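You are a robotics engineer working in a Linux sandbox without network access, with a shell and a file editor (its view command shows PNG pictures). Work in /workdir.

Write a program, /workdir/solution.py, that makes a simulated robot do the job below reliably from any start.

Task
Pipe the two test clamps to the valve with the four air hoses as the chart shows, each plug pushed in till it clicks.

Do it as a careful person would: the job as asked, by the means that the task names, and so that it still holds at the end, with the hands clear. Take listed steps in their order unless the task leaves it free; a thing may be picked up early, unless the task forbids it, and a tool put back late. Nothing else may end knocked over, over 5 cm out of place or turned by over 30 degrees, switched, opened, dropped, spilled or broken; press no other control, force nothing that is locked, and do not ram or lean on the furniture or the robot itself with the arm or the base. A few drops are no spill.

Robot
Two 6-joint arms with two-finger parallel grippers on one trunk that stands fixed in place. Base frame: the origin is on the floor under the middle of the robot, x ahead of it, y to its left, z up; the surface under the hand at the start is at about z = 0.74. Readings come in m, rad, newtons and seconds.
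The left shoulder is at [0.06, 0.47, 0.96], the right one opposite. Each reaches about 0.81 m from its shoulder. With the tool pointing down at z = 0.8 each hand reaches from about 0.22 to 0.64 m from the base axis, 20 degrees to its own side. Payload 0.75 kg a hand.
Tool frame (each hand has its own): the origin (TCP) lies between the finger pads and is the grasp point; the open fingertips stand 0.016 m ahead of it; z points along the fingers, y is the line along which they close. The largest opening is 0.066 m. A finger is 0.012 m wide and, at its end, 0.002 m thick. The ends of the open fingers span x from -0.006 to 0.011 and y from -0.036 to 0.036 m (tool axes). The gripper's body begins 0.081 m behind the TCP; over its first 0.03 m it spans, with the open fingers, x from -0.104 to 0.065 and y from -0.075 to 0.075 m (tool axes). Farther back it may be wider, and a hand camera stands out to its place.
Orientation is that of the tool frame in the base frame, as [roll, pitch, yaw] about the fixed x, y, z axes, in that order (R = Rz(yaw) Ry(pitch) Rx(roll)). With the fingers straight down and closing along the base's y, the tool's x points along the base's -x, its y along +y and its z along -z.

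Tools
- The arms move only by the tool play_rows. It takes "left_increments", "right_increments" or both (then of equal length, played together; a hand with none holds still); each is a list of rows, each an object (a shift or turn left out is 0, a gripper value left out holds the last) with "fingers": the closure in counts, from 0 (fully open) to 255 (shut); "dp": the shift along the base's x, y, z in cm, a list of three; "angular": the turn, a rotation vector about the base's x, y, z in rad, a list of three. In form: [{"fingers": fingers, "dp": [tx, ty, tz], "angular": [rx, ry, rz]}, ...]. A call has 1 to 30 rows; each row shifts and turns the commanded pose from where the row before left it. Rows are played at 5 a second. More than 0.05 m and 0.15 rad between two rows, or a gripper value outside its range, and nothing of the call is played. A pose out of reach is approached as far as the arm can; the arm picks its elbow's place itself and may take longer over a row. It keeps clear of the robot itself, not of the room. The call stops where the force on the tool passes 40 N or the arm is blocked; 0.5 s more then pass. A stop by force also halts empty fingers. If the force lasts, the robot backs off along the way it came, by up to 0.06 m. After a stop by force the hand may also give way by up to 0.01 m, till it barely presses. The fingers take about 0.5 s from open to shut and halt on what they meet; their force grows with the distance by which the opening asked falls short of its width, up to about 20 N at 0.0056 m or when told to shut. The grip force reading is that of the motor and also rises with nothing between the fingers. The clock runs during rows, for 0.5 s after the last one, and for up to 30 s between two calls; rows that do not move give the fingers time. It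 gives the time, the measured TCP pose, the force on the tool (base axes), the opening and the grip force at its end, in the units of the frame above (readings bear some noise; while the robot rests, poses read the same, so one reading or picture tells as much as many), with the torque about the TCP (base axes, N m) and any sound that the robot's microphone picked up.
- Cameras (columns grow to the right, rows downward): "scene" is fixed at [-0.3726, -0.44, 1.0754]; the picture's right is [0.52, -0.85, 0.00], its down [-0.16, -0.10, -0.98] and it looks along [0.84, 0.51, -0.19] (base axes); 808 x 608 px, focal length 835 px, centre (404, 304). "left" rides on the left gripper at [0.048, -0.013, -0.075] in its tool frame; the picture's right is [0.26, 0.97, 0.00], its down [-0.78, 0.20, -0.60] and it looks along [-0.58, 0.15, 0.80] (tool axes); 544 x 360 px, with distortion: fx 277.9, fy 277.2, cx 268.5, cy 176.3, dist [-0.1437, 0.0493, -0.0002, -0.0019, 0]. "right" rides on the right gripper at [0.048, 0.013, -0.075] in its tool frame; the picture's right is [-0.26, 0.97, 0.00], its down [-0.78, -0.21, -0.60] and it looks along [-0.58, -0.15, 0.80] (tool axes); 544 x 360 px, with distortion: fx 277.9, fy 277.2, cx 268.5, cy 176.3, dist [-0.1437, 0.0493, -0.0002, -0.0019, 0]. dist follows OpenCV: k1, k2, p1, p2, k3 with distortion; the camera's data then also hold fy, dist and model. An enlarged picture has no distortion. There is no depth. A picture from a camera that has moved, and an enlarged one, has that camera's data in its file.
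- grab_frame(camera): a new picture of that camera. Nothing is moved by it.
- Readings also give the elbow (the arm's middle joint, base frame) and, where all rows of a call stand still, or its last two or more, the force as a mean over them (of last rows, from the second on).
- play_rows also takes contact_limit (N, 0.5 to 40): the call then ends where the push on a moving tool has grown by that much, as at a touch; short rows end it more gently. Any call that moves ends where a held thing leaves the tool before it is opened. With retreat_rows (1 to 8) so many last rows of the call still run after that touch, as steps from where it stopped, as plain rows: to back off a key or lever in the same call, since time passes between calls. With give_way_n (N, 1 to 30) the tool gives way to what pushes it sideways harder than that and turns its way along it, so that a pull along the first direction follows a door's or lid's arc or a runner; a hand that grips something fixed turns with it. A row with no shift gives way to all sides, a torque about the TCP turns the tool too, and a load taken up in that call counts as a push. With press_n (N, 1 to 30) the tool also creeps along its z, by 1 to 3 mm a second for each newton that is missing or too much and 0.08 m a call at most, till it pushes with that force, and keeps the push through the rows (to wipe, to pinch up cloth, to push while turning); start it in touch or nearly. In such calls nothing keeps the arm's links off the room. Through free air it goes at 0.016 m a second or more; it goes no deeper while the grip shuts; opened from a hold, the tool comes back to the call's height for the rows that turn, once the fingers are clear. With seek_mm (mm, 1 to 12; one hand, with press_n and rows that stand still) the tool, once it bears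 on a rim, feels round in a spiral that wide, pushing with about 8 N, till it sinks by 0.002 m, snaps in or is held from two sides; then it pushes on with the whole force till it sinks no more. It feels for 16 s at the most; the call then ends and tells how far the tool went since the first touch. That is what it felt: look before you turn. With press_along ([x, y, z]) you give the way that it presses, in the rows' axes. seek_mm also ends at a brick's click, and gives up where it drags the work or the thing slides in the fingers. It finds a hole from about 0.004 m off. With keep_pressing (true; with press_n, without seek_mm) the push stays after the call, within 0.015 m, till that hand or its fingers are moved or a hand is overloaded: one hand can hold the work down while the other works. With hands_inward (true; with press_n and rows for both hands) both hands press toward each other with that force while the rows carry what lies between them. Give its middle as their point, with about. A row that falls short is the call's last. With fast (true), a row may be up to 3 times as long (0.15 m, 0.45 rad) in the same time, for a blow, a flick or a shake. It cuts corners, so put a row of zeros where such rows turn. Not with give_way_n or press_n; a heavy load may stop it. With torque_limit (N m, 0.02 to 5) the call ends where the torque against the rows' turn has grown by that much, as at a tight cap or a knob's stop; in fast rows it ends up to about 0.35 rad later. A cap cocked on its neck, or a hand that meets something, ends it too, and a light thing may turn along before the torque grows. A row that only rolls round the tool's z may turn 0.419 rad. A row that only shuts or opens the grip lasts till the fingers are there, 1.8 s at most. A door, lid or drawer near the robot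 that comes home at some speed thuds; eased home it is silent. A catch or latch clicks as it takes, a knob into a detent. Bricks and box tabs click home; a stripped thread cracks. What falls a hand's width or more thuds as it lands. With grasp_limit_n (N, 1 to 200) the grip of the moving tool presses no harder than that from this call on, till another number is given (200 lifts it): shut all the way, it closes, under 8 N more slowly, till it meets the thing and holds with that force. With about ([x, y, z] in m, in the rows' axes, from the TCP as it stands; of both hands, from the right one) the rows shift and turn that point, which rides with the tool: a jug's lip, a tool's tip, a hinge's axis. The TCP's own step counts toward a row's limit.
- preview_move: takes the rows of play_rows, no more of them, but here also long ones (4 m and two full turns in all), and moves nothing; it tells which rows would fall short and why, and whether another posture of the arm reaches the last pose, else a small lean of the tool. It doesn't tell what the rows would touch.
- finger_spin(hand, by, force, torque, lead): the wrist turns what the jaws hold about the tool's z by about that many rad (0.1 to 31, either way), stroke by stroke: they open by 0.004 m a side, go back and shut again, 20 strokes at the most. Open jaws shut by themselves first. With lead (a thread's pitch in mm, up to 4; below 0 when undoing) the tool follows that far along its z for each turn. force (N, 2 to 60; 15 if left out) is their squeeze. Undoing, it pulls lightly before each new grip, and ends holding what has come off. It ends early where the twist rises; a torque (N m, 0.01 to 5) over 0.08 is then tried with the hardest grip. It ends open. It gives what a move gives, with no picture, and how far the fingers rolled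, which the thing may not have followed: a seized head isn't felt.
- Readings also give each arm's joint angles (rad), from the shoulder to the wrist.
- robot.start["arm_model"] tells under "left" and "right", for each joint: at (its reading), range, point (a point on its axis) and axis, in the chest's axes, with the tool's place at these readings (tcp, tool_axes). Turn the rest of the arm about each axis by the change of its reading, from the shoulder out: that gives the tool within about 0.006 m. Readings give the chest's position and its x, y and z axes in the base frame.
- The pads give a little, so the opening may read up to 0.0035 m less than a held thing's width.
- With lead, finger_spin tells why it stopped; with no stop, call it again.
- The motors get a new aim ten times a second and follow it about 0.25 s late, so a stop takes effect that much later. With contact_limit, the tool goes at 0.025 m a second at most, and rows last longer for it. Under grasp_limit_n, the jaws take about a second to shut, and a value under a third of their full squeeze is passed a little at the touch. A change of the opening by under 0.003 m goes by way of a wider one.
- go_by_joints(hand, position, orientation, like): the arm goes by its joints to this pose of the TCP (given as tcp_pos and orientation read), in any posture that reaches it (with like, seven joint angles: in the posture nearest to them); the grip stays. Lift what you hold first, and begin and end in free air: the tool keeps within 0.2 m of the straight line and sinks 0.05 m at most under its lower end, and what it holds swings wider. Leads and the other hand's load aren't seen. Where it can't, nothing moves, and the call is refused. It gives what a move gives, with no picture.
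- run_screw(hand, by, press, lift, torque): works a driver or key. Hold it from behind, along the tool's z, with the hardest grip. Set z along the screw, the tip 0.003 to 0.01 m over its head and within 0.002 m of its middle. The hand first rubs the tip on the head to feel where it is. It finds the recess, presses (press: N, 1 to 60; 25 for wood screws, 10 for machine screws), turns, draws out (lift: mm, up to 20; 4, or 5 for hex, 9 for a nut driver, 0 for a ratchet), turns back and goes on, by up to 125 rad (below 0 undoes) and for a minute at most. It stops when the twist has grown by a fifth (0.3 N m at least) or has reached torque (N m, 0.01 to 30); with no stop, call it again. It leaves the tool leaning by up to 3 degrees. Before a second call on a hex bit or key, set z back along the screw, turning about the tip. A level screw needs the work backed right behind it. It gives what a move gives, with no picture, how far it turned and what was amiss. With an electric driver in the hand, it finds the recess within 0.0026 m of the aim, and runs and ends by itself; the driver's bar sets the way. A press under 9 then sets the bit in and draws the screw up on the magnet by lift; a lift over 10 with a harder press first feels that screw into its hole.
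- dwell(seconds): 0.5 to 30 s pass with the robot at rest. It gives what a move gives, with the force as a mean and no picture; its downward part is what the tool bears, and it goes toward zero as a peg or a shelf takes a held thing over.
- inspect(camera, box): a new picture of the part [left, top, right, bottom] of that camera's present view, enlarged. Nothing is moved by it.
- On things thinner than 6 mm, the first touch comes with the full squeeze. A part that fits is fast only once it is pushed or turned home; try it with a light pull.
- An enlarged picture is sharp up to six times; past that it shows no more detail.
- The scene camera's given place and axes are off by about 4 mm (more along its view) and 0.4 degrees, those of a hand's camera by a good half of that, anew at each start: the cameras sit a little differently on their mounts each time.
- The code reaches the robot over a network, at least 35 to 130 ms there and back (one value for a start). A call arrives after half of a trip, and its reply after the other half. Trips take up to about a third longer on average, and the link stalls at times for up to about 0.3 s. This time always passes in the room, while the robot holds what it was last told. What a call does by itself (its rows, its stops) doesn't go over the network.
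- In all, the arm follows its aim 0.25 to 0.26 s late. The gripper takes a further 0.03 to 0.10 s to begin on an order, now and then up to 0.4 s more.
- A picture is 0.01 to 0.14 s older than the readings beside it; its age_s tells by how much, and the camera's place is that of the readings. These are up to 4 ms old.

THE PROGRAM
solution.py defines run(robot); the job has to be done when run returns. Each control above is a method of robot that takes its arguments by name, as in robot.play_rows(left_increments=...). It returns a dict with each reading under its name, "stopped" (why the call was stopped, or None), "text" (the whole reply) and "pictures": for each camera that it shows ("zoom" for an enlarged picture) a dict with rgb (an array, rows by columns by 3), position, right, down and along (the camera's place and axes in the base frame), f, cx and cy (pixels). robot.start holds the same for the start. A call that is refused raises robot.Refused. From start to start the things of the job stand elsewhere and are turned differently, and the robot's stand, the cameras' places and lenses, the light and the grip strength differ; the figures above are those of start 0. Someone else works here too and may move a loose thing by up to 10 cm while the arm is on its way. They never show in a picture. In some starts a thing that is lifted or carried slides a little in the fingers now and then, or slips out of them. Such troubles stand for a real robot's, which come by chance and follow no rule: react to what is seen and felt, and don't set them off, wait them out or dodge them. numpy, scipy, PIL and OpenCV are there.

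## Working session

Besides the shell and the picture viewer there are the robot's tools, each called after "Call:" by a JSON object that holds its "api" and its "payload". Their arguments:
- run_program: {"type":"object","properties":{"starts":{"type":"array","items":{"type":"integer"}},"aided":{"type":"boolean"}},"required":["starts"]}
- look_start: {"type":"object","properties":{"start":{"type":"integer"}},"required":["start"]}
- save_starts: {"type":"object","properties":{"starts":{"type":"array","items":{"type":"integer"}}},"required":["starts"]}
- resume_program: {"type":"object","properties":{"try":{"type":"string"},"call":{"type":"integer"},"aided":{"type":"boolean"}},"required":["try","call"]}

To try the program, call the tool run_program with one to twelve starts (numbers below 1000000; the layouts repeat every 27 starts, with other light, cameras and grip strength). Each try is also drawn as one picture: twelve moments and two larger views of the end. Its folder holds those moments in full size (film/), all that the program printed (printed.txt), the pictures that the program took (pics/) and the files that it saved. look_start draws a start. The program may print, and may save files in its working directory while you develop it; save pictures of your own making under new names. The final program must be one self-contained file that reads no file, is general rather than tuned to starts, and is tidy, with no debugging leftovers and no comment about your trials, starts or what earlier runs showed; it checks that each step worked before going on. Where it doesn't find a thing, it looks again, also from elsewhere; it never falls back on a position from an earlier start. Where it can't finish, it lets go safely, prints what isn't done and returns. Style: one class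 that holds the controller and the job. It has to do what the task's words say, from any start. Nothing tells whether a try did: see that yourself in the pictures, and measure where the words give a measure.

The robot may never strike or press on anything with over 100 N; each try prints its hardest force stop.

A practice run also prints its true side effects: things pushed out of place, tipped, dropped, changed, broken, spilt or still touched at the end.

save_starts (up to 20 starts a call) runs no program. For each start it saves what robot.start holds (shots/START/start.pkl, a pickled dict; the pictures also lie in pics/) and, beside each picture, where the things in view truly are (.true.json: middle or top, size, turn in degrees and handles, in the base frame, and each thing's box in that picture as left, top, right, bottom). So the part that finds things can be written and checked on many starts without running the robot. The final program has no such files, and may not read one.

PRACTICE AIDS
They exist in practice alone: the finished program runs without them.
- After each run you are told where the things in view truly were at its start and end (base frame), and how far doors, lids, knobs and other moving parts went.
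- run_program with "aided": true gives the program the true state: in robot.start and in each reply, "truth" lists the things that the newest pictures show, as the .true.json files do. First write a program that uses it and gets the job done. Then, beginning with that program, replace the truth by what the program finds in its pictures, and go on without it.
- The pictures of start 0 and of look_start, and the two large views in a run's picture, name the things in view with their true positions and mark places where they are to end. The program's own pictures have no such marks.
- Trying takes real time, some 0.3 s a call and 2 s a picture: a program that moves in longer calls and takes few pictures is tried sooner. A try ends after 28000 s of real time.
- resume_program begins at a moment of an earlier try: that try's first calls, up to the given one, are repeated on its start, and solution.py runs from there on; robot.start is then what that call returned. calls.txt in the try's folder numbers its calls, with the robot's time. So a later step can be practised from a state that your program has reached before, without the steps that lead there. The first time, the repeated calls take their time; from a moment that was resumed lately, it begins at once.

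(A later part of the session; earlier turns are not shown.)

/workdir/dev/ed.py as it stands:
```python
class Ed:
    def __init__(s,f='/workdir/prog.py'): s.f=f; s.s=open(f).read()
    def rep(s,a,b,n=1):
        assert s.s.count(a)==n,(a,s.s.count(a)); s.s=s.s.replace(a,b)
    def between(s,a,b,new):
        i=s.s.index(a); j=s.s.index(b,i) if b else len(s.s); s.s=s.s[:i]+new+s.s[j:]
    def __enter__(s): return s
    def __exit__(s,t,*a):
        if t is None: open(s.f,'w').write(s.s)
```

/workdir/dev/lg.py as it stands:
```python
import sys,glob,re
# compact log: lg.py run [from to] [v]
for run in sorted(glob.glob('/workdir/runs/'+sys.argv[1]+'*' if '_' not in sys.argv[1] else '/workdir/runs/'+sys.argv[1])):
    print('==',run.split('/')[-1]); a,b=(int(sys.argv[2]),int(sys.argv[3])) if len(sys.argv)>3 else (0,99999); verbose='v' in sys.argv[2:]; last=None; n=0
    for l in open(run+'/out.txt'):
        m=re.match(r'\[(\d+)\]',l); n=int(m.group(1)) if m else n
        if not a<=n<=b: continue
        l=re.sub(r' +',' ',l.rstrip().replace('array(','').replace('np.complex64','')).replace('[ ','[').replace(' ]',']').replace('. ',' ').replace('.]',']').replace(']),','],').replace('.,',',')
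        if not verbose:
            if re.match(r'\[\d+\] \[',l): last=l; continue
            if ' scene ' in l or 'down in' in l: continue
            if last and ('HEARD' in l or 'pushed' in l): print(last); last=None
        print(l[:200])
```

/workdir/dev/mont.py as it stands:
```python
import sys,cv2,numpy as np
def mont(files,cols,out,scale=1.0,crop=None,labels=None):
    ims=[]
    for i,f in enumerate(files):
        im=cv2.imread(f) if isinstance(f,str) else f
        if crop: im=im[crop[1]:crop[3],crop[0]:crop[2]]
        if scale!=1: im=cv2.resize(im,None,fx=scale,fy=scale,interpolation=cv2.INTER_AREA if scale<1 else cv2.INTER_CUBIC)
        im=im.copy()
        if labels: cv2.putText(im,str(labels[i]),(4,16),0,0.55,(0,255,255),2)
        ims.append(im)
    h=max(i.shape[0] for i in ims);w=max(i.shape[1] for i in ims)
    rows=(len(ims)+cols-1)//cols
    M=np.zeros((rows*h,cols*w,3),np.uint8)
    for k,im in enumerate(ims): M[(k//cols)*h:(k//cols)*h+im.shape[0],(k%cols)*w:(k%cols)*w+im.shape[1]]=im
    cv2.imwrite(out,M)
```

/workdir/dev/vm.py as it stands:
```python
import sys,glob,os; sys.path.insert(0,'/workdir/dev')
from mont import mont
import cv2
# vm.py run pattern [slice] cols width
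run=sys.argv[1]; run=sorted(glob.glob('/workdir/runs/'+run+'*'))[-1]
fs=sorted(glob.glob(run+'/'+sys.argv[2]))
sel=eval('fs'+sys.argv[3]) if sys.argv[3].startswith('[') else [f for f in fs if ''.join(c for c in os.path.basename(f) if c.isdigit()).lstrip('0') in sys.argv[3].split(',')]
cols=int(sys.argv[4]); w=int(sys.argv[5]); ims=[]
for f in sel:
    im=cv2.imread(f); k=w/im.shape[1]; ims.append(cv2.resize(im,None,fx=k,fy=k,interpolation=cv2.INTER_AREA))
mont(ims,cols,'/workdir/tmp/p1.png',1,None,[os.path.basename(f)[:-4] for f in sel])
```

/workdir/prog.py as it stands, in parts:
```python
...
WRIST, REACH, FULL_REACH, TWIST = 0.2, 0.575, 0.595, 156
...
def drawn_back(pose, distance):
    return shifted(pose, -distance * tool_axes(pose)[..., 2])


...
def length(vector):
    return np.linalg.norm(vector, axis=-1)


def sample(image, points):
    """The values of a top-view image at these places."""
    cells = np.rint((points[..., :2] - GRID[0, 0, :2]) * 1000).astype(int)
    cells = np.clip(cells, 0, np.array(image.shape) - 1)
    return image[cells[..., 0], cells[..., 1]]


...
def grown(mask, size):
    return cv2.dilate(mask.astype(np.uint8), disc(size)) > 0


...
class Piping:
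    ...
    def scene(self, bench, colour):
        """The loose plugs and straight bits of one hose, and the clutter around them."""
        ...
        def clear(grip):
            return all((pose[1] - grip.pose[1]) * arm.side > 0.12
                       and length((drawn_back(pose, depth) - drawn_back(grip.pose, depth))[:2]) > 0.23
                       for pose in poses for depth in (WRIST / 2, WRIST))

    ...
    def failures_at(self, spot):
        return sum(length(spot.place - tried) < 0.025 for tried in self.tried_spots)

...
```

View /workdir/tmp/p1.png

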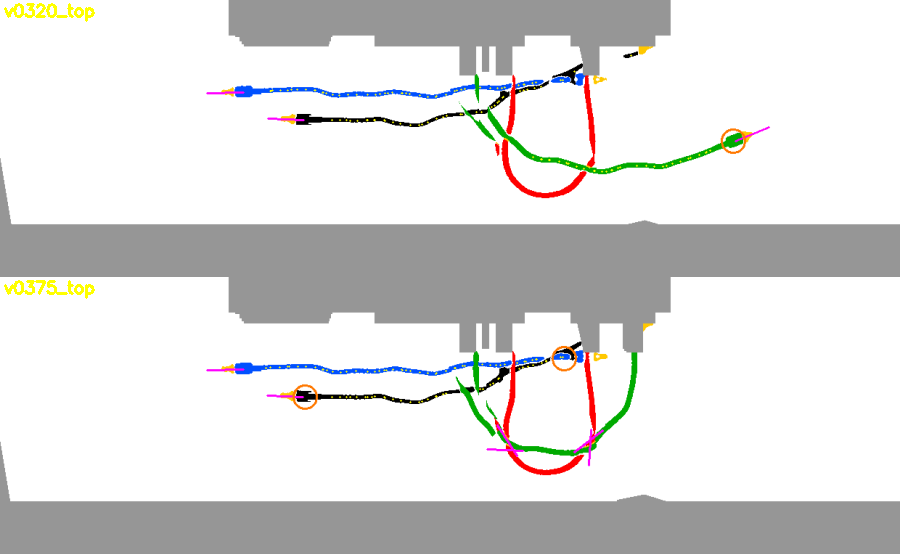

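```bash
cd /workdir; python3 dev/lg.py 063_start238 469 612 | cut -c1-220 | head -60; ls runs/063_start238/*top.png | tr '\n' ' '; python3 dev/vm.py 063_start238 'v*top.png' '[7:11]' 2 700
```

```text
== 063_start238
[469] under blue {'green', 'black', 'red'}
[469] ATTEMPT plug_in ['blue', 'A1']
[469] take left 0.0075 [-66.8 -135.8 17 -96 25 0] cost 0.0
[474] close [-67.7 -132.5 17 -96.3 25 0] open 25 cost 0.0
[486] taken err [1.6 -1.6 2.4 0 0.3 -0.2] gap 13.5 grip 33.2
[489] OFF left [34.4 3.3 6.4 7.1 0.2 4.8] at [-30 455 500 -88 42 0] sag [0.3 -2.3 1.9 -1.8 -1.6 -0.9]
[493] shot laid [('blue', -238, 524, 8, 122), ('blue', -84, 84, 54, -87), ('black', -13, 29, 39, 0), ('black', -14, 199, 40, -1), ('green', -12, -251, 40, -1), ('green', -13, -21, 40, 0), ('red', -13,
[500] HANGS
[502] OFF left [35.1 2.7 4.6 5.3 2.2 5.7] at [-30 455 500 -88 42 0] sag [0.3 -1.8 1.5 -0.9 -1.4 -1.5]
[506] shot laid [('blue', -245, 519, 8, 124), ('blue', -83, 82, 53, -87), ('black', -13, 29, 39, 0), ('black', -14, 199, 40, -1), ('green', -12, -251, 40, -1), ('green', -13, -21, 40, 0), ('red', -12,
[513] HANGS
[515] OFF left [34.6 2 4.8 4.9 2.4 5.9] at [-30 455 500 -88 42 0] sag [0.3 -1.8 1.2 -0.7 -1.1 -1.5]
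[519] shot laid [('blue', -298, 482, -28, 140), ('blue', -82, 82, 53, -87), ('black', -13, 29, 39, 0), ('black', -14, 199, 40, -1), ('green', -12, -251, 40, -1), ('green', -13, -21, 40, 0), ('red', -1
[526] HANGS
[528] OFF left [35.6 0.9 4.8 5.1 2.4 5.6] at [-30 455 500 -88 42 0] sag [0.2 -1.9 1.4 -0.8 -1.2 -1.6]
[532] shot laid [('blue', -167, 545, 8, 109), ('blue', -82, 82, 53, -86), ('black', -13, 29, 39, 0), ('black', -14, 199, 40, -1), ('green', -12, -251, 40, -1), ('green', -13, -21, 40, 0), ('red', -12,
[539] HANGS
[544] held [6.3 0.4 10.5 20.4 -0.8] port [0.6 76 40.1] pose [-61.7 74.4 50.9 -0.2 25 -0.2] gap 13.5 share 0.69
[549] held [6.2 0.3 10.1 21 -1.1] port [1.5 76.1 39.7] pose [-45.8 75.5 52.4 0.1 20.2 0.2] gap 13.5 share 0.63
[552] push from [-3.7 0.5 0.2 -0.2 -0 -0.2] mouth [-28.2 76.4 51.9 0 21 0] F [-4.5 4.1 1.6]
[562] [11.7 0.1 -0.1 0.3 0.1 -0.3] F [-17.3 7.6 4.7] gap 13.5 tip [10.5 0 1 0]
[563] HEARD heard: snap
[565] [15.6 0.3 -0 0.1 0 -0.3] F [-2.1 1.3 -0.3] gap 13.5 tip [14.5 0 1 0]
[565] pushed True 14.3 bias [0 -0.1 0.6]
[565] let go left [-12.7 76.7 51.9 0.1 21 -0.3] gap 13.5
[568] ROUND t 746 fitted 7
[575] RECOVER RuntimeError('no loose hose is in sight')
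[575] ROUND t 755 fitted 7
[581] ATTEMPT shift ['blue']
[581] end [-475.1 205.4 3.3]
[581] tow plan left r 0.0033 [-223.4 88.2 17.1 342.3 -20 0] open 11 cost 4.5 -> [-120 210 21.1 -90 -20 0] 0.2
[581] take left 0.0033 [-223.4 88.2 17.1 342.3 -20 0] cost 4.5
[585] close [-225.8 92.6 17.1 342.6 -20 0] open 16 cost 1.5
[597] taken err [0.5 -2.4 0.7 -359.6 0.4 -0.2] gap 4.1 grip 32.9
[600] let go left [-120.3 212.1 24.7 -90.3 -19.6 -1] gap 3.8
[603] ROUND t 790 fitted 7
[610] ATTEMPT plug_in ['blue', 'SILL SHUT']
[610] take left 0.0075 [-171.2 425.8 17 84 25 0] cost 0.0
runs/063_start238/v0038_top.png runs/063_start238/v0097_top.png runs/063_start238/v0167_top.png runs/063_start238/v0238_top.png runs/063_start238/v0301_top.png runs/063_start238/v0351_top.png runs/063_start238/v0419_top.png runs/063_start238/v0469_top.png runs/063_start238/v0575_top.png runs/063_start238/v0581_top.png runs/063_start238/v0610_top.png runs/063_start238/v0663_top.png 
```

View /workdir/tmp/p1.png

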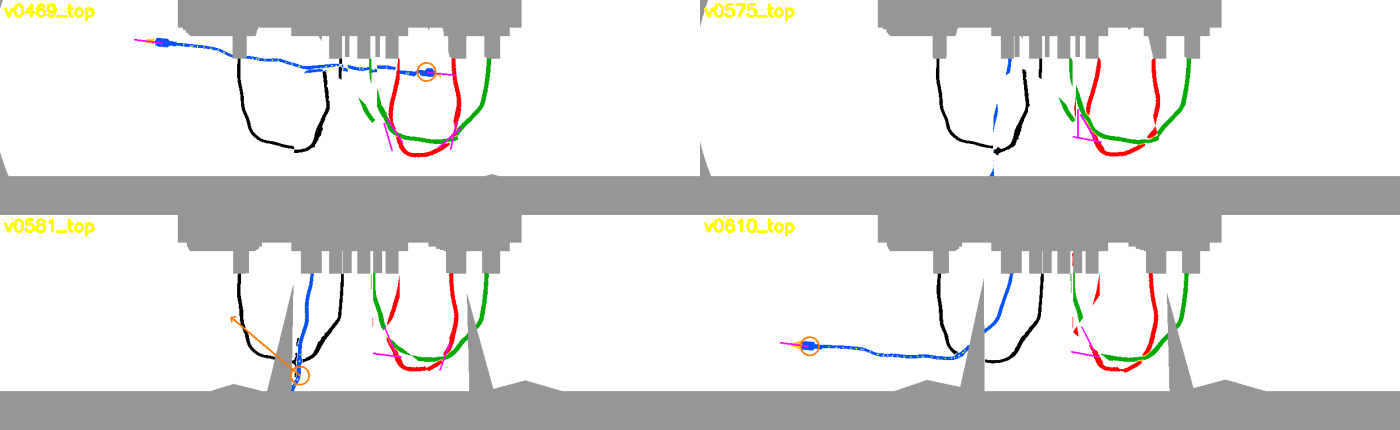

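```bash
cd /workdir/dev; cat > e61.py <<'E'
from ed import Ed
with Ed() as e:
    e.rep('''        def clear(grip):
            return all((pose[1] - grip.pose[1]) * arm.side > 0.12
                       and length((drawn_back(pose, depth) - drawn_back(grip.pose, depth))[:2]) > 0.23
                       for pose in poses for depth in (WRIST / 2, WRIST))

        grips = [(grip.cost + 2 * self.failures_at(grip.spot) + 8 * grip.pose[1] * arm.side, grip, upper.colour)
                 for upper in scene.covers for grip in self.grips(arm.other, upper, upper.plugs + upper.bits, False)
                 if clear(grip)]
''','''        def clear(grip):
            return not sample(beside, grip.spot.place) and all(
                (pose[1] - grip.pose[1]) * arm.side > 0.12
                and length((drawn_back(pose, depth) - drawn_back(grip.pose, depth))[:2]) > 0.23
                for pose in poses for depth in (WRIST / 2, WRIST))

        beside = grown(scene.own, 21)
        grips = [(grip.cost + 2 * self.failures_at(grip.spot) + 8 * grip.pose[1] * arm.side, grip, upper.colour)
                 for upper in scene.covers for grip in self.grips(arm.other, upper, upper.plugs + upper.bits, False)
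                 if clear(grip)]
''')
E
python3 e61.py; cd ..; python3 -c "import prog"
```

```text
(no output)
```

Call:
{"api": "run_program", "payload": {"starts": [217,218,219,220,222,223,224,227,229,230,232,233], "aided": true}}

```text
start 217: the program ran to its end; ended at 742 s after 607 calls; force stops 0; side effects: none; picture: runs/064_start217/film.png
truly, at the start (base frame, m): blue air hose middle [0.463, 0.145, 0.743]; blue hose plug middle [0.454, 0.383, 0.747], turned 4.0 degrees; blue hose plug middle [0.483, -0.092, 0.747], turned -177.0 degrees; black air hose middle [0.42, -0.08, 0.743]; black hose plug middle [0.425, 0.158, 0.747], turned 0.0 degrees; black hose plug middle [0.426, -0.318, 0.747], turned -180.0 degrees; green air hose middle [0.375, 0.213, 0.743]; green hose plug middle [0.374, 0.451, 0.747], turned 2.0 degrees; green hose plug middle [0.388, -0.025, 0.747], turned -178.0 degrees; red air hose middle [0.364, 0.012, 0.743]; red hose plug middle [0.351, 0.25, 0.747], turned 5.0 degrees; red hose plug middle [0.388, -0.225, 0.747], turned -176.0 degrees
truly, at the end (base frame, m): blue air hose middle [0.4, 0.224, 0.763]; blue hose plug middle [0.521, 0.135, 0.78], turned -90.0 degrees; blue hose plug middle [0.521, 0.315, 0.78], turned -90.0 degrees; black air hose middle [0.4, 0.169, 0.759]; black hose plug middle [0.521, 0.085, 0.78], turned -90.0 degrees; black hose plug middle [0.521, 0.255, 0.78], turned -90.0 degrees; green air hose middle [0.405, -0.082, 0.769]; green hose plug middle [0.521, -0.195, 0.78], turned 90.0 degrees; green hose plug middle [0.521, 0.034, 0.78], turned 92.0 degrees; red air hose middle [0.398, -0.075, 0.76]; red hose plug middle [0.521, -0.136, 0.78], turned -89.0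 degrees; red hose plug middle [0.521, -0.015, 0.78], turned -91.0 degrees
All eight plugs have clicked in.
fitted 8

start 218: the program ran to its end; ended at 857 s after 645 calls; force stops 0; side effects: none; picture: runs/064_start218/film.png
truly, at the start (base frame, m): blue air hose middle [0.46, -0.048, 0.743]; blue hose plug middle [0.462, 0.19, 0.747], turned 1.0 degrees; blue hose plug middle [0.468, -0.286, 0.747], turned -179.0 degrees; black air hose middle [0.403, -0.021, 0.743]; black hose plug middle [0.416, 0.217, 0.747], turned -2.0 degrees; black hose plug middle [0.403, -0.259, 0.747], turned 178.0 degrees; green air hose middle [0.365, 0.105, 0.743]; green hose plug middle [0.382, 0.342, 0.747], turned -3.0 degrees; green hose plug middle [0.359, -0.133, 0.747], turned 177.0 degrees; red air hose middle [0.322, -0.042, 0.743]; red hose plug middle [0.331, 0.196, 0.747], turned -1.0 degrees; red hose plug middle [0.324, -0.28, 0.747], turned 179.0 degrees
truly, at the end (base frame, m): blue air hose middle [0.401, 0.175, 0.76]; blue hose plug middle [0.521, 0.085, 0.78], turned -90.0 degrees; blue hose plug middle [0.521, 0.265, 0.78], turned -90.0 degrees; black air hose middle [0.4, 0.12, 0.762]; black hose plug middle [0.521, 0.035, 0.78], turned -90.0 degrees; black hose plug middle [0.521, 0.205, 0.779], turned -91.0 degrees; green air hose middle [0.406, -0.129, 0.76]; green hose plug middle [0.52, -0.245, 0.78], turned -90.0 degrees; green hose plug middle [0.521, -0.015, 0.78], turned -89.0 degrees; red air hose middle [0.397, -0.124, 0.761]; red hose plug middle [0.521, -0.065, 0.78], turned -90.0 degrees; red hose plug middle [0.521, -0.185, 0.78], turned -90.0 degrees
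All eight plugs have clicked in.
fitted 8

start 219: the program ran to its end; ended at 718 s after 553 calls; force stops 0; side effects: none; picture: runs/064_start219/film.png
truly, at the start (base frame, m): blue air hose middle [0.451, 0.098, 0.743]; blue hose plug middle [0.453, 0.336, 0.747], turned 1.0 degrees; blue hose plug middle [0.46, -0.14, 0.747], turned -179.0 degrees; black air hose middle [0.434, -0.096, 0.743]; black hose plug middle [0.421, 0.142, 0.747], turned 4.0 degrees; black hose plug middle [0.458, -0.333, 0.747], turned -176.0 degrees; green air hose middle [0.492, 0.038, 0.743]; green hose plug middle [0.504, 0.276, 0.747], turned -2.0 degrees; green hose plug middle [0.491, -0.2, 0.747], turned 178.0 degrees; red air hose middle [0.317, -0.069, 0.743]; red hose plug middle [0.311, 0.169, 0.747], turned 3.0 degrees; red hose plug middle [0.334, -0.307, 0.747], turned -177.0 degrees
truly, at the end (base frame, m): blue air hose middle [0.4, 0.174, 0.762]; blue hose plug middle [0.521, 0.085, 0.78], turned -91.0 degrees; blue hose plug middle [0.521, 0.265, 0.78], turned -90.0 degrees; black air hose middle [0.4, 0.12, 0.76]; black hose plug middle [0.521, 0.035, 0.78], turned -90.0 degrees; black hose plug middle [0.521, 0.205, 0.78], turned -91.0 degrees; green air hose middle [0.408, -0.123, 0.767]; green hose plug middle [0.521, -0.245, 0.78], turned -90.0 degrees; green hose plug middle [0.521, -0.015, 0.78], turned -89.0 degrees; red air hose middle [0.398, -0.123, 0.76]; red hose plug middle [0.521, -0.186, 0.78], turned -88.0 degrees; red hose plug middle [0.521, -0.065, 0.78], turned -91.0 degrees
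All eight plugs have clicked in.
fitted 8

start 220: the program ran to its end; ended at 844 s after 665 calls; force stops 0; side effects: none; picture: runs/064_start220/film.png
truly, at the start (base frame, m): blue air hose middle [0.416, -0.016, 0.743]; blue hose plug middle [0.412, 0.222, 0.747], turned 2.0 degrees; blue hose plug middle [0.43, -0.253, 0.747], turned -178.0 degrees; black air hose middle [0.452, -0.088, 0.743]; black hose plug middle [0.457, 0.15, 0.747], turned 0.0 degrees; black hose plug middle [0.459, -0.326, 0.747], turned -180.0 degrees; green air hose middle [0.364, 0.027, 0.743]; green hose plug middle [0.347, 0.264, 0.747], turned 6.0 degrees; green hose plug middle [0.393, -0.21, 0.747], turned -175.0 degrees; red air hose middle [0.327, -0.022, 0.743]; red hose plug middle [0.31, 0.215, 0.747], turned 5.0 degrees; red hose plug middle [0.355, -0.258, 0.747], turned -175.0 degrees; hose chart middle [0.774, -0.07, 0.873], turned -103.0 degrees
truly, at the end (base frame, m): blue air hose middle [0.35, 0.174, 0.763]; blue hose plug middle [0.471, 0.085, 0.78], turned -90.0 degrees; blue hose plug middle [0.471, 0.265, 0.78], turned -90.0 degrees; black air hose middle [0.35, 0.12, 0.759]; black hose plug middle [0.471, 0.035, 0.78], turned -90.0 degrees; black hose plug middle [0.471, 0.205, 0.779], turned -91.0 degrees; green air hose middle [0.357, -0.13, 0.759]; green hose plug middle [0.471, -0.245, 0.78], turned -90.0 degrees; green hose plug middle [0.471, -0.015, 0.78], turned -90.0 degrees; red air hose middle [0.347, -0.122, 0.761]; red hose plug middle [0.471, -0.185, 0.78], turned -90.0 degrees; red hose plug middle [0.471, -0.065, 0.78], turned -90.0 degrees
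All eight plugs have clicked in.
fitted 8

start 222: the program ran to its end; ended at 705 s after 581 calls; force stops 0; side effects: none; picture: runs/064_start222/film.png
truly, at the start (base frame, m): blue air hose middle [0.482, 0.057, 0.743]; blue hose plug middle [0.476, 0.295, 0.747], turned 0.0 degrees; blue hose plug middle [0.485, -0.18, 0.747], turned 170.0 degrees; black air hose middle [0.437, -0.036, 0.746]; black hose plug middle [0.516, 0.187, 0.748], turned 151.0 degrees; black hose plug middle [0.398, -0.27, 0.748], turned -1.0 degrees; green air hose middle [0.361, 0.162, 0.743]; green hose plug middle [0.354, 0.4, 0.747], turned 3.0 degrees; green hose plug middle [0.381, -0.075, 0.747], turned -177.0 degrees; red air hose middle [0.313, 0.026, 0.743]; red hose plug middle [0.323, 0.264, 0.747], turned -1.0 degrees; red hose plug middle [0.313, -0.212, 0.747], turned 179.0 degrees
truly, at the end (base frame, m): blue air hose middle [0.401, 0.225, 0.76]; blue hose plug middle [0.521, 0.135, 0.78], turned -90.0 degrees; blue hose plug middle [0.521, 0.316, 0.78], turned -91.0 degrees; black air hose middle [0.399, 0.17, 0.762]; black hose plug middle [0.521, 0.085, 0.78], turned -90.0 degrees; black hose plug middle [0.521, 0.255, 0.779], turned -90.0 degrees; green air hose middle [0.406, -0.08, 0.765]; green hose plug middle [0.521, -0.195, 0.78], turned -90.0 degrees; green hose plug middle [0.521, 0.035, 0.78], turned -89.0 degrees; red air hose middle [0.398, -0.076, 0.759]; red hose plug middle [0.521, -0.135, 0.78], turned -88.0 degrees; red hose plug middle [0.52, -0.014, 0.78], turned -91.0 degrees
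All eight plugs have clicked in.
fitted 8

start 223: the program ran to its end; ended at 764 s after 622 calls; force stops 0; side effects: none; picture: runs/064_start223/film.png
truly, at the start (base frame, m): blue air hose middle [0.5, 0.005, 0.745]; blue hose plug middle [0.462, 0.24, 0.747], turned 14.0 degrees; blue hose plug middle [0.525, -0.232, 0.747], turned -180.0 degrees; black air hose middle [0.468, -0.044, 0.743]; black hose plug middle [0.533, 0.183, 0.747], turned -16.0 degrees; black hose plug middle [0.44, -0.279, 0.747], turned 176.0 degrees; green air hose middle [0.449, 0.12, 0.745]; green hose plug middle [0.45, 0.356, 0.747], turned 0.0 degrees; green hose plug middle [0.499, -0.109, 0.748], turned -160.0 degrees; red air hose middle [0.345, -0.097, 0.743]; red hose plug middle [0.391, 0.137, 0.747], turned -10.0 degrees; red hose plug middle [0.31, -0.332, 0.747], turned 170.0 degrees
truly, at the end (base frame, m): blue air hose middle [0.401, 0.226, 0.76]; blue hose plug middle [0.521, 0.135, 0.78], turned -90.0 degrees; blue hose plug middle [0.521, 0.315, 0.78], turned -92.0 degrees; black air hose middle [0.4, 0.17, 0.767]; black hose plug middle [0.521, 0.085, 0.78], turned 90.0 degrees; black hose plug middle [0.521, 0.255, 0.779], turned 88.0 degrees; green air hose middle [0.405, -0.08, 0.766]; green hose plug middle [0.521, -0.195, 0.78], turned -90.0 degrees; green hose plug middle [0.52, 0.035, 0.78], turned -89.0 degrees; red air hose middle [0.398, -0.077, 0.76]; red hose plug middle [0.521, -0.136, 0.78], turned -89.0 degrees; red hose plug middle [0.52, -0.015, 0.78], turned -91.0 degrees
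All eight plugs have clicked in.
fitted 8

start 224: the program ran to its end; ended at 660 s after 529 calls; force stops 0; side effects: none; picture: runs/064_start224/film.png
truly, at the start (base frame, m): blue air hose middle [0.408, 0.084, 0.743]; blue hose plug middle [0.4, 0.32, 0.747], turned 0.0 degrees; blue hose plug middle [0.455, -0.148, 0.747], turned -167.0 degrees; black air hose middle [0.398, -0.149, 0.743]; black hose plug middle [0.372, 0.086, 0.747], turned 4.0 degrees; black hose plug middle [0.447, -0.382, 0.747], turned -172.0 degrees; green air hose middle [0.354, -0.058, 0.743]; green hose plug middle [0.345, 0.179, 0.747], turned 4.0 degrees; green hose plug middle [0.374, -0.296, 0.747], turned -177.0 degrees; red air hose middle [0.292, -0.113, 0.743]; red hose plug middle [0.265, 0.124, 0.747], turned 8.0 degrees; red hose plug middle [0.329, -0.348, 0.747], turned -172.0 degrees
truly, at the end (base frame, m): blue air hose middle [0.351, 0.175, 0.762]; blue hose plug middle [0.471, 0.085, 0.78], turned -90.0 degrees; blue hose plug middle [0.471, 0.265, 0.78], turned -91.0 degrees; black air hose middle [0.35, 0.119, 0.759]; black hose plug middle [0.471, 0.035, 0.78], turned -90.0 degrees; black hose plug middle [0.471, 0.205, 0.78], turned -91.0 degrees; green air hose middle [0.355, -0.13, 0.766]; green hose plug middle [0.471, -0.245, 0.78], turned -90.0 degrees; green hose plug middle [0.47, -0.015, 0.78], turned -89.0 degrees; red air hose middle [0.348, -0.124, 0.76]; red hose plug middle [0.471, -0.185, 0.78], turned -89.0 degrees; red hose plug middle [0.471, -0.065, 0.78], turned -91.0 degrees
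All eight plugs have clicked in.
fitted 8

start 227: the program ran to its end; ended at 726 s after 580 calls; force stops 0; side effects: none; picture: runs/064_start227/film.png
truly, at the start (base frame, m): blue air hose middle [0.46, -0.012, 0.743]; blue hose plug middle [0.477, 0.226, 0.747], turned -3.0 degrees; blue hose plug middle [0.454, -0.25, 0.747], turned 177.0 degrees; black air hose middle [0.503, -0.11, 0.743]; black hose plug middle [0.5, 0.128, 0.747], turned 2.0 degrees; black hose plug middle [0.517, -0.348, 0.747], turned -178.0 degrees; green air hose middle [0.356, -0.011, 0.743]; green hose plug middle [0.325, 0.225, 0.747], turned 9.0 degrees; green hose plug middle [0.398, -0.245, 0.747], turned -171.0 degrees; red air hose middle [0.317, -0.178, 0.743]; red hose plug middle [0.283, 0.057, 0.747], turned 18.0 degrees; red hose plug middle [0.329, -0.416, 0.747], turned -180.0 degrees
truly, at the end (base frame, m): blue air hose middle [0.401, 0.125, 0.76]; blue hose plug middle [0.521, 0.035, 0.78], turned -90.0 degrees; blue hose plug middle [0.521, 0.215, 0.78], turned -91.0 degrees; black air hose middle [0.399, 0.071, 0.767]; black hose plug middle [0.521, -0.015, 0.78], turned 89.0 degrees; black hose plug middle [0.521, 0.155, 0.78], turned 90.0 degrees; green air hose middle [0.406, -0.18, 0.759]; green hose plug middle [0.52, -0.295, 0.78], turned -90.0 degrees; green hose plug middle [0.521, -0.065, 0.78], turned -90.0 degrees; red air hose middle [0.398, -0.173, 0.761]; red hose plug middle [0.521, -0.235, 0.78], turned -90.0 degrees; red hose plug middle [0.521, -0.115, 0.78], turned -90.0 degrees
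All eight plugs have clicked in.
fitted 8

start 229: the program ran to its end; ended at 675 s after 543 calls; force stops 0; side effects: none; picture: runs/064_start229/film.png
truly, at the start (base frame, m): blue air hose middle [0.399, 0.115, 0.743]; blue hose plug middle [0.43, 0.349, 0.747], turned -9.0 degrees; blue hose plug middle [0.416, -0.12, 0.747], turned -169.0 degrees; black air hose middle [0.338, 0.044, 0.743]; black hose plug middle [0.336, 0.282, 0.747], turned 2.0 degrees; black hose plug middle [0.351, -0.194, 0.747], turned -178.0 degrees; green air hose middle [0.275, 0.132, 0.743]; green hose plug middle [0.271, 0.37, 0.747], turned 2.0 degrees; green hose plug middle [0.29, -0.105, 0.747], turned -178.0 degrees; red air hose middle [0.264, -0.046, 0.743]; red hose plug middle [0.312, -0.279, 0.747], turned -170.0 degrees
truly, at the end (base frame, m): blue air hose middle [0.3, 0.175, 0.763]; blue hose plug middle [0.421, 0.085, 0.78], turned -90.0 degrees; blue hose plug middle [0.42, 0.265, 0.78], turned -91.0 degrees; black air hose middle [0.3, 0.12, 0.759]; black hose plug middle [0.421, 0.035, 0.78], turned -90.0 degrees; black hose plug middle [0.421, 0.205, 0.78], turned -91.0 degrees; green air hose middle [0.306, -0.13, 0.765]; green hose plug middle [0.421, -0.245, 0.78], turned -90.0 degrees; green hose plug middle [0.421, -0.015, 0.78], turned -90.0 degrees; red air hose middle [0.299, -0.127, 0.759]; red hose plug middle [0.421, -0.185, 0.78], turned -89.0 degrees; red hose plug middle [0.421, -0.065, 0.78], turned -90.0 degrees
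All eight plugs have clicked in.
fitted 8

start 230: the program ran to its end; ended at 779 s after 608 calls; force stops 0; side effects: none; picture: runs/064_start230/film.png
truly, at the start (base frame, m): blue air hose middle [0.416, 0.146, 0.743]; blue hose plug middle [0.43, 0.384, 0.747], turned -3.0 degrees; blue hose plug middle [0.412, -0.092, 0.747], turned 175.0 degrees; black air hose middle [0.366, 0.091, 0.745]; black hose plug middle [0.321, 0.324, 0.748], turned 20.0 degrees; black hose plug middle [0.378, -0.147, 0.747], turned 177.0 degrees; green air hose middle [0.332, 0.166, 0.743]; green hose plug middle [0.336, 0.404, 0.747], turned 0.0 degrees; green hose plug middle [0.34, -0.072, 0.747], turned -180.0 degrees; red air hose middle [0.289, 0.014, 0.743]; red hose plug middle [0.269, 0.251, 0.747], turned 6.0 degrees; red hose plug middle [0.32, -0.222, 0.747], turned -174.0 degrees
truly, at the end (base frame, m): blue air hose middle [0.351, 0.175, 0.76]; blue hose plug middle [0.471, 0.085, 0.78], turned -90.0 degrees; blue hose plug middle [0.471, 0.265, 0.78], turned -90.0 degrees; black air hose middle [0.349, 0.12, 0.762]; black hose plug middle [0.471, 0.035, 0.78], turned -91.0 degrees; black hose plug middle [0.471, 0.205, 0.779], turned -90.0 degrees; green air hose middle [0.357, -0.129, 0.759]; green hose plug middle [0.471, -0.245, 0.78], turned -90.0 degrees; green hose plug middle [0.471, -0.015, 0.78], turned -90.0 degrees; red air hose middle [0.347, -0.124, 0.761]; red hose plug middle [0.471, -0.065, 0.78], turned -90.0 degrees; red hose plug middle [0.471, -0.185, 0.78], turned -90.0 degrees
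All eight plugs have clicked in.
fitted 8

start 232: the program ran to its end; ended at 684 s after 553 calls; force stops 0; side effects: none; picture: runs/064_start232/film.png
truly, at the start (base frame, m): blue air hose middle [0.385, 0.062, 0.743]; blue hose plug middle [0.371, 0.299, 0.747], turned 2.0 degrees; blue hose plug middle [0.417, -0.173, 0.747], turned -177.0 degrees; black air hose middle [0.354, -0.083, 0.743]; black hose plug middle [0.34, 0.154, 0.747], turned 5.0 degrees; black hose plug middle [0.385, -0.319, 0.747], turned -172.0 degrees; green air hose middle [0.315, 0.017, 0.743]; green hose plug middle [0.319, 0.255, 0.747], turned 1.0 degrees; green hose plug middle [0.324, -0.221, 0.747], turned -179.0 degrees; red air hose middle [0.375, -0.022, 0.745]; red hose plug middle [0.335, 0.212, 0.747], turned 15.0 degrees; red hose plug middle [0.393, -0.259, 0.747], turned 180.0 degrees
truly, at the end (base frame, m): blue air hose middle [0.352, 0.176, 0.76]; blue hose plug middle [0.471, 0.085, 0.78], turned -90.0 degrees; blue hose plug middle [0.471, 0.265, 0.78], turned -91.0 degrees; black air hose middle [0.35, 0.119, 0.762]; black hose plug middle [0.471, 0.035, 0.779], turned -90.0 degrees; black hose plug middle [0.471, 0.205, 0.78], turned -90.0 degrees; green air hose middle [0.356, -0.13, 0.765]; green hose plug middle [0.471, -0.245, 0.78], turned -90.0 degrees; green hose plug middle [0.471, -0.015, 0.78], turned -89.0 degrees; red air hose middle [0.348, -0.125, 0.759]; red hose plug middle [0.471, -0.185, 0.78], turned -89.0 degrees; red hose plug middle [0.471, -0.065, 0.78], turned -91.0 degrees
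All eight plugs have clicked in.
fitted 8

start 233: the program ran to its end; ended at 907 s after 733 calls; force stops 0; side effects: none; picture: runs/064_start233/film.png
truly, at the start (base frame, m): blue air hose middle [0.487, 0.109, 0.743]; blue hose plug middle [0.538, 0.341, 0.747], turned -12.0 degrees; blue hose plug middle [0.447, -0.126, 0.747], turned 169.0 degrees; black air hose middle [0.503, -0.138, 0.743]; black hose plug middle [0.517, 0.1, 0.747], turned -2.0 degrees; black hose plug middle [0.501, -0.376, 0.747], turned 178.0 degrees; green air hose middle [0.367, 0.114, 0.743]; green hose plug middle [0.384, 0.351, 0.747], turned -2.0 degrees; green hose plug middle [0.363, -0.124, 0.747], turned 177.0 degrees; red air hose middle [0.309, 0.008, 0.743]; red hose plug middle [0.31, 0.246, 0.747], turned 1.0 degrees; red hose plug middle [0.318, -0.23, 0.747], turned -179.0 degrees
truly, at the end (base frame, m): blue air hose middle [0.4, 0.174, 0.764]; blue hose plug middle [0.521, 0.085, 0.78], turned -91.0 degrees; blue hose plug middle [0.521, 0.265, 0.78], turned -90.0 degrees; black air hose middle [0.399, 0.124, 0.761]; black hose plug middle [0.521, 0.035, 0.779], turned -82.0 degrees; black hose plug middle [0.521, 0.205, 0.78], turned -128.0 degrees; green air hose middle [0.407, -0.129, 0.76]; green hose plug middle [0.521, -0.245, 0.78], turned -90.0 degrees; green hose plug middle [0.521, -0.015, 0.78], turned -90.0 degrees; red air hose middle [0.397, -0.126, 0.762]; red hose plug middle [0.521, -0.065, 0.78], turned -90.0 degrees; red hose plug middle [0.521, -0.185, 0.78], turned -90.0 degrees
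Setback: no hold on the black hose where it was seen.
All eight plugs have clicked in.
fitted 8
```

```bash
cd /workdir; cp prog.py src/prog_064.py; python3 dev/sm.py 064; python3 dev/vm.py 064_start233 'v*top.png' '[0:16]' 4 440
```

```text
064_start217 38:~green 77:B2 (14,2) 145:BELTSHUT (15,0) 202:B1 (13,-1) 268:SILLOPEN (15,-1) 322:~green 356:A1 (16,-2) 425:SILLSHUT (17,-3) 484:A2 (14,3) 553:BELTOPEN (15,-4) END fitted 8 t 741.7 real 1207
064_start218 38:~red HANGS 87:A2 (13,7) 153:BELTOPEN (15,-2) 208:B2 HANGS HANGS HANGS HANGS (15,1) 318:BELTSHUT (14,0) 370:~black 405:A1 (14,1) 471:SILLSHUT (17,0) 526:B1 (14,-1) 592:SILLOPEN (14,-2) END fitted 8 t 856.3 real 1415
064_start219 38:B2 (14,5) 105:BELTSHUT (16,-1) 157:~green 194:A2 (14,3) 257:BELTOPEN (14,0) 310:B1 (15,1) 376:SILLOPEN (15,0) 429:A1 (13,8) 496:SILLSHUT (15,2) END fitted 8 t 717.0 real 1171
064_start220 38:~black 73:~red 107:~green 146:A2 (13,3) 213:BELTOPEN ? (15,-7) 269:B2 (15,-2) 337:BELTSHUT (15,-1) 389:B1 (14,-5) 455:SILLOPEN (14,-3) 507:A1 FAIL(2,-2) (14,0) 591:SILLSHUT FAIL(2,0) (14,-2) END fitted 8 t 843.1 real 1332
064_start222 38:~red 72:B2 (14,7) 139:BELTSHUT FAIL(3,1) (14,-5) 210:A2 (13,-4) 278:BELTOPEN (16,-3) 328:A1 PINNED (16,-4) 414:SILLSHUT (16,-3) 466:B1 (15,3) 532:SILLOPEN (15,-5) END fitted 8 t 705.0 real 1154
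064_start223 38:B2 (14,6) 103:BELTSHUT (16,-4) 160:~green 194:A1 (15,-2) 261:SILLSHUT (15,-2) 313:~black 350:~green 383:A2 (15,4) 450:BELTOPEN (16,-4) 506:B1 (16,-1) 571:SILLOPEN (14,-3) END fitted 8 t 764.0 real 1254
064_start224 38:B2 (15,5) 106:BELTSHUT (16,-1) 164:B1 (16,-1) 231:SILLOPEN (15,0) 282:A2 (14,0) 353:BELTOPEN (16,-1) 407:A1 (16,2) 476:SILLSHUT (15,-2) END fitted 8 t 659.3 real 1076
064_start227 38:A2 (14,-3) 104:BELTOPEN FAIL(4,-3) (14,-2) 180:B2 (15,-5) 244:BELTSHUT (14,-1) 299:~black 334:A1 (15,0) 400:SILLSHUT (16,4) 456:B1 (14,-2) 525:SILLOPEN (16,1) END fitted 8 t 725.7 real 1165
064_start229 38:B2 (13,-3) 104:BELTSHUT (15,-2) 154:~blue 189:A2 (14,-1) 253:BELTOPEN (15,0) 303:B1 (14,-2) 370:SILLOPEN (15,-3) 421:A1 (16,-1) 489:SILLSHUT (16,2) END fitted 8 t 674.7 real 1124
064_start230 38:~red HANGS 87:A1 (14,3) 155:SILLSHUT (16,-1) 208:~black 240:A2 (13,2) 306:BELTOPEN (15,-4) 359:B1 (14,2) 426:SILLOPEN (14,-2) 479:B2 HANGS (14,-1) 556:BELTSHUT (16,-5) END fitted 8 t 778.4 real 1268
064_start232 38:A1 (14,-3) 106:SILLSHUT (15,0) 160:~green 195:B2 (15,-1) 263:BELTSHUT (15,-3) 318:A2 (16,-1) 385:BELTOPEN (15,-3) 437:B1 (12,-2) 501:SILLOPEN (14,2) END fitted 8 t 684.0 real 1186
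064_start233 38:~red HANGS 87:~black ? ? ? !old on the black hose where it was seen') 105:~black ? 146:A2 FAIL(0,2) (13,1) 234:BELTOPEN (16,-8) 286:B2 ? (14,6) 360:BELTSHUT (15,-2) 416:~blue 452:~black 487:B1 (15,6) 554:SILLOPEN (17,-1) 608:A1 (14,0) 676:SILLSHUT (16,-6) END fitted 8 t 906.6 real 1487
```

View /workdir/tmp/p1.png

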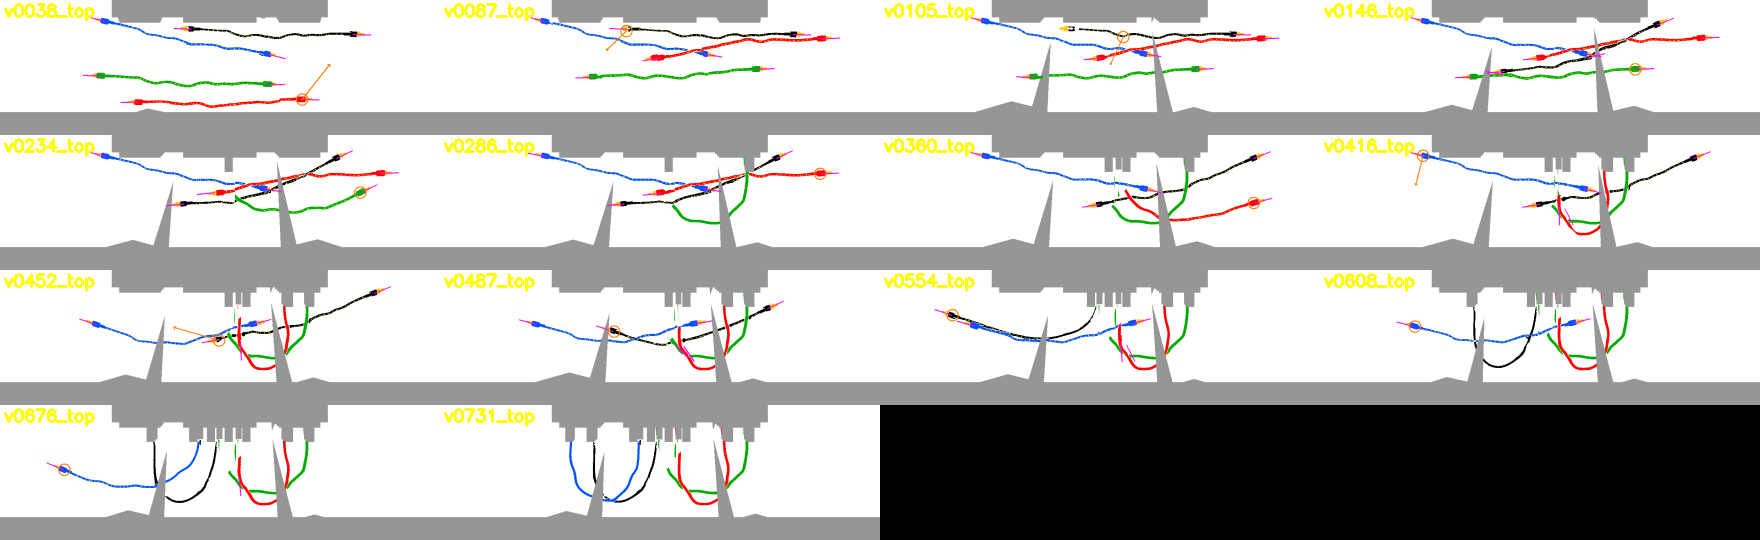

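```bash
cd /workdir; python3 dev/lg.py 064_start233 87 146 | cut -c1-200 | head -30; ls runs/064_start233/ | grep -E 'v00(8|9)|v01[0-2]'; python3 dev/vm.py 064_start233 'v009*near*' '[0:3]' 3 600
```

```text
== 064_start233
[87] under blue {'red'}
[87] ATTEMPT shift ['black']
[87] end [-21 92 7.5]
[87] tow plan left r 0.0075 [-26.6 94.2 19.7 88 0 -25] open 25 cost 2.78 -> [-80 150 23.7 65 0 0] 0.7
[87] take left 0.0075 [-26.6 94.2 19.7 88 0 -25] cost 2.78
[91] close NONE
[93] close NONE
[95] close NONE
[95] RECOVER RuntimeError('no hold on the black hose where it was seen')
[95] let go left [-56.1 115.5 84.1 88.1 0.1 -25.1] gap 27.0
[98] ROUND t 164 fitted 0
[105] under blue {'red'}
[105] ATTEMPT shift ['black']
[105] end [-20.8 88.8 3.3]
[105] tow plan right r 0.0033 [-43.2 -65.1 17.2 96.1 0 -10] open 16 cost 1.44 -> [-120 -30 21.2 90 0 0] 0.6
[105] take right 0.0033 [-43.2 -65.1 17.2 96.1 0 -10] cost 1.44
[110] close NONE
[112] close [-36.7 -60.4 18.2 76.7 25 -10] open 16 cost 2.07
[114] close [-36.7 -59 18.2 75.6 25 -10] open 16 cost 2.07
[126] taken err [2 2.3 2.5 -0.3 0.3 0] gap 4.9 grip 29.1
[135] tail fine
[135] let go right [-122.5 -30.4 21.4 90.4 -0.2 0.6] gap 4.8
[138] ROUND t 213 fitted 0
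[146] under red {'black'}
[146] under blue {'red'}
[146] ATTEMPT plug_in ['green', 'A2']
[146] take right 0.0075 [-134.1 -268.8 17 -88 25 0] cost 0.0
v0087_top.png
v0091_near.jpg
v0093_fit.jpg
v0093_near.jpg
v0095_near.jpg
v0105_top.png
v0110_near.jpg
v0112_near.jpg
v0114_near.jpg
```

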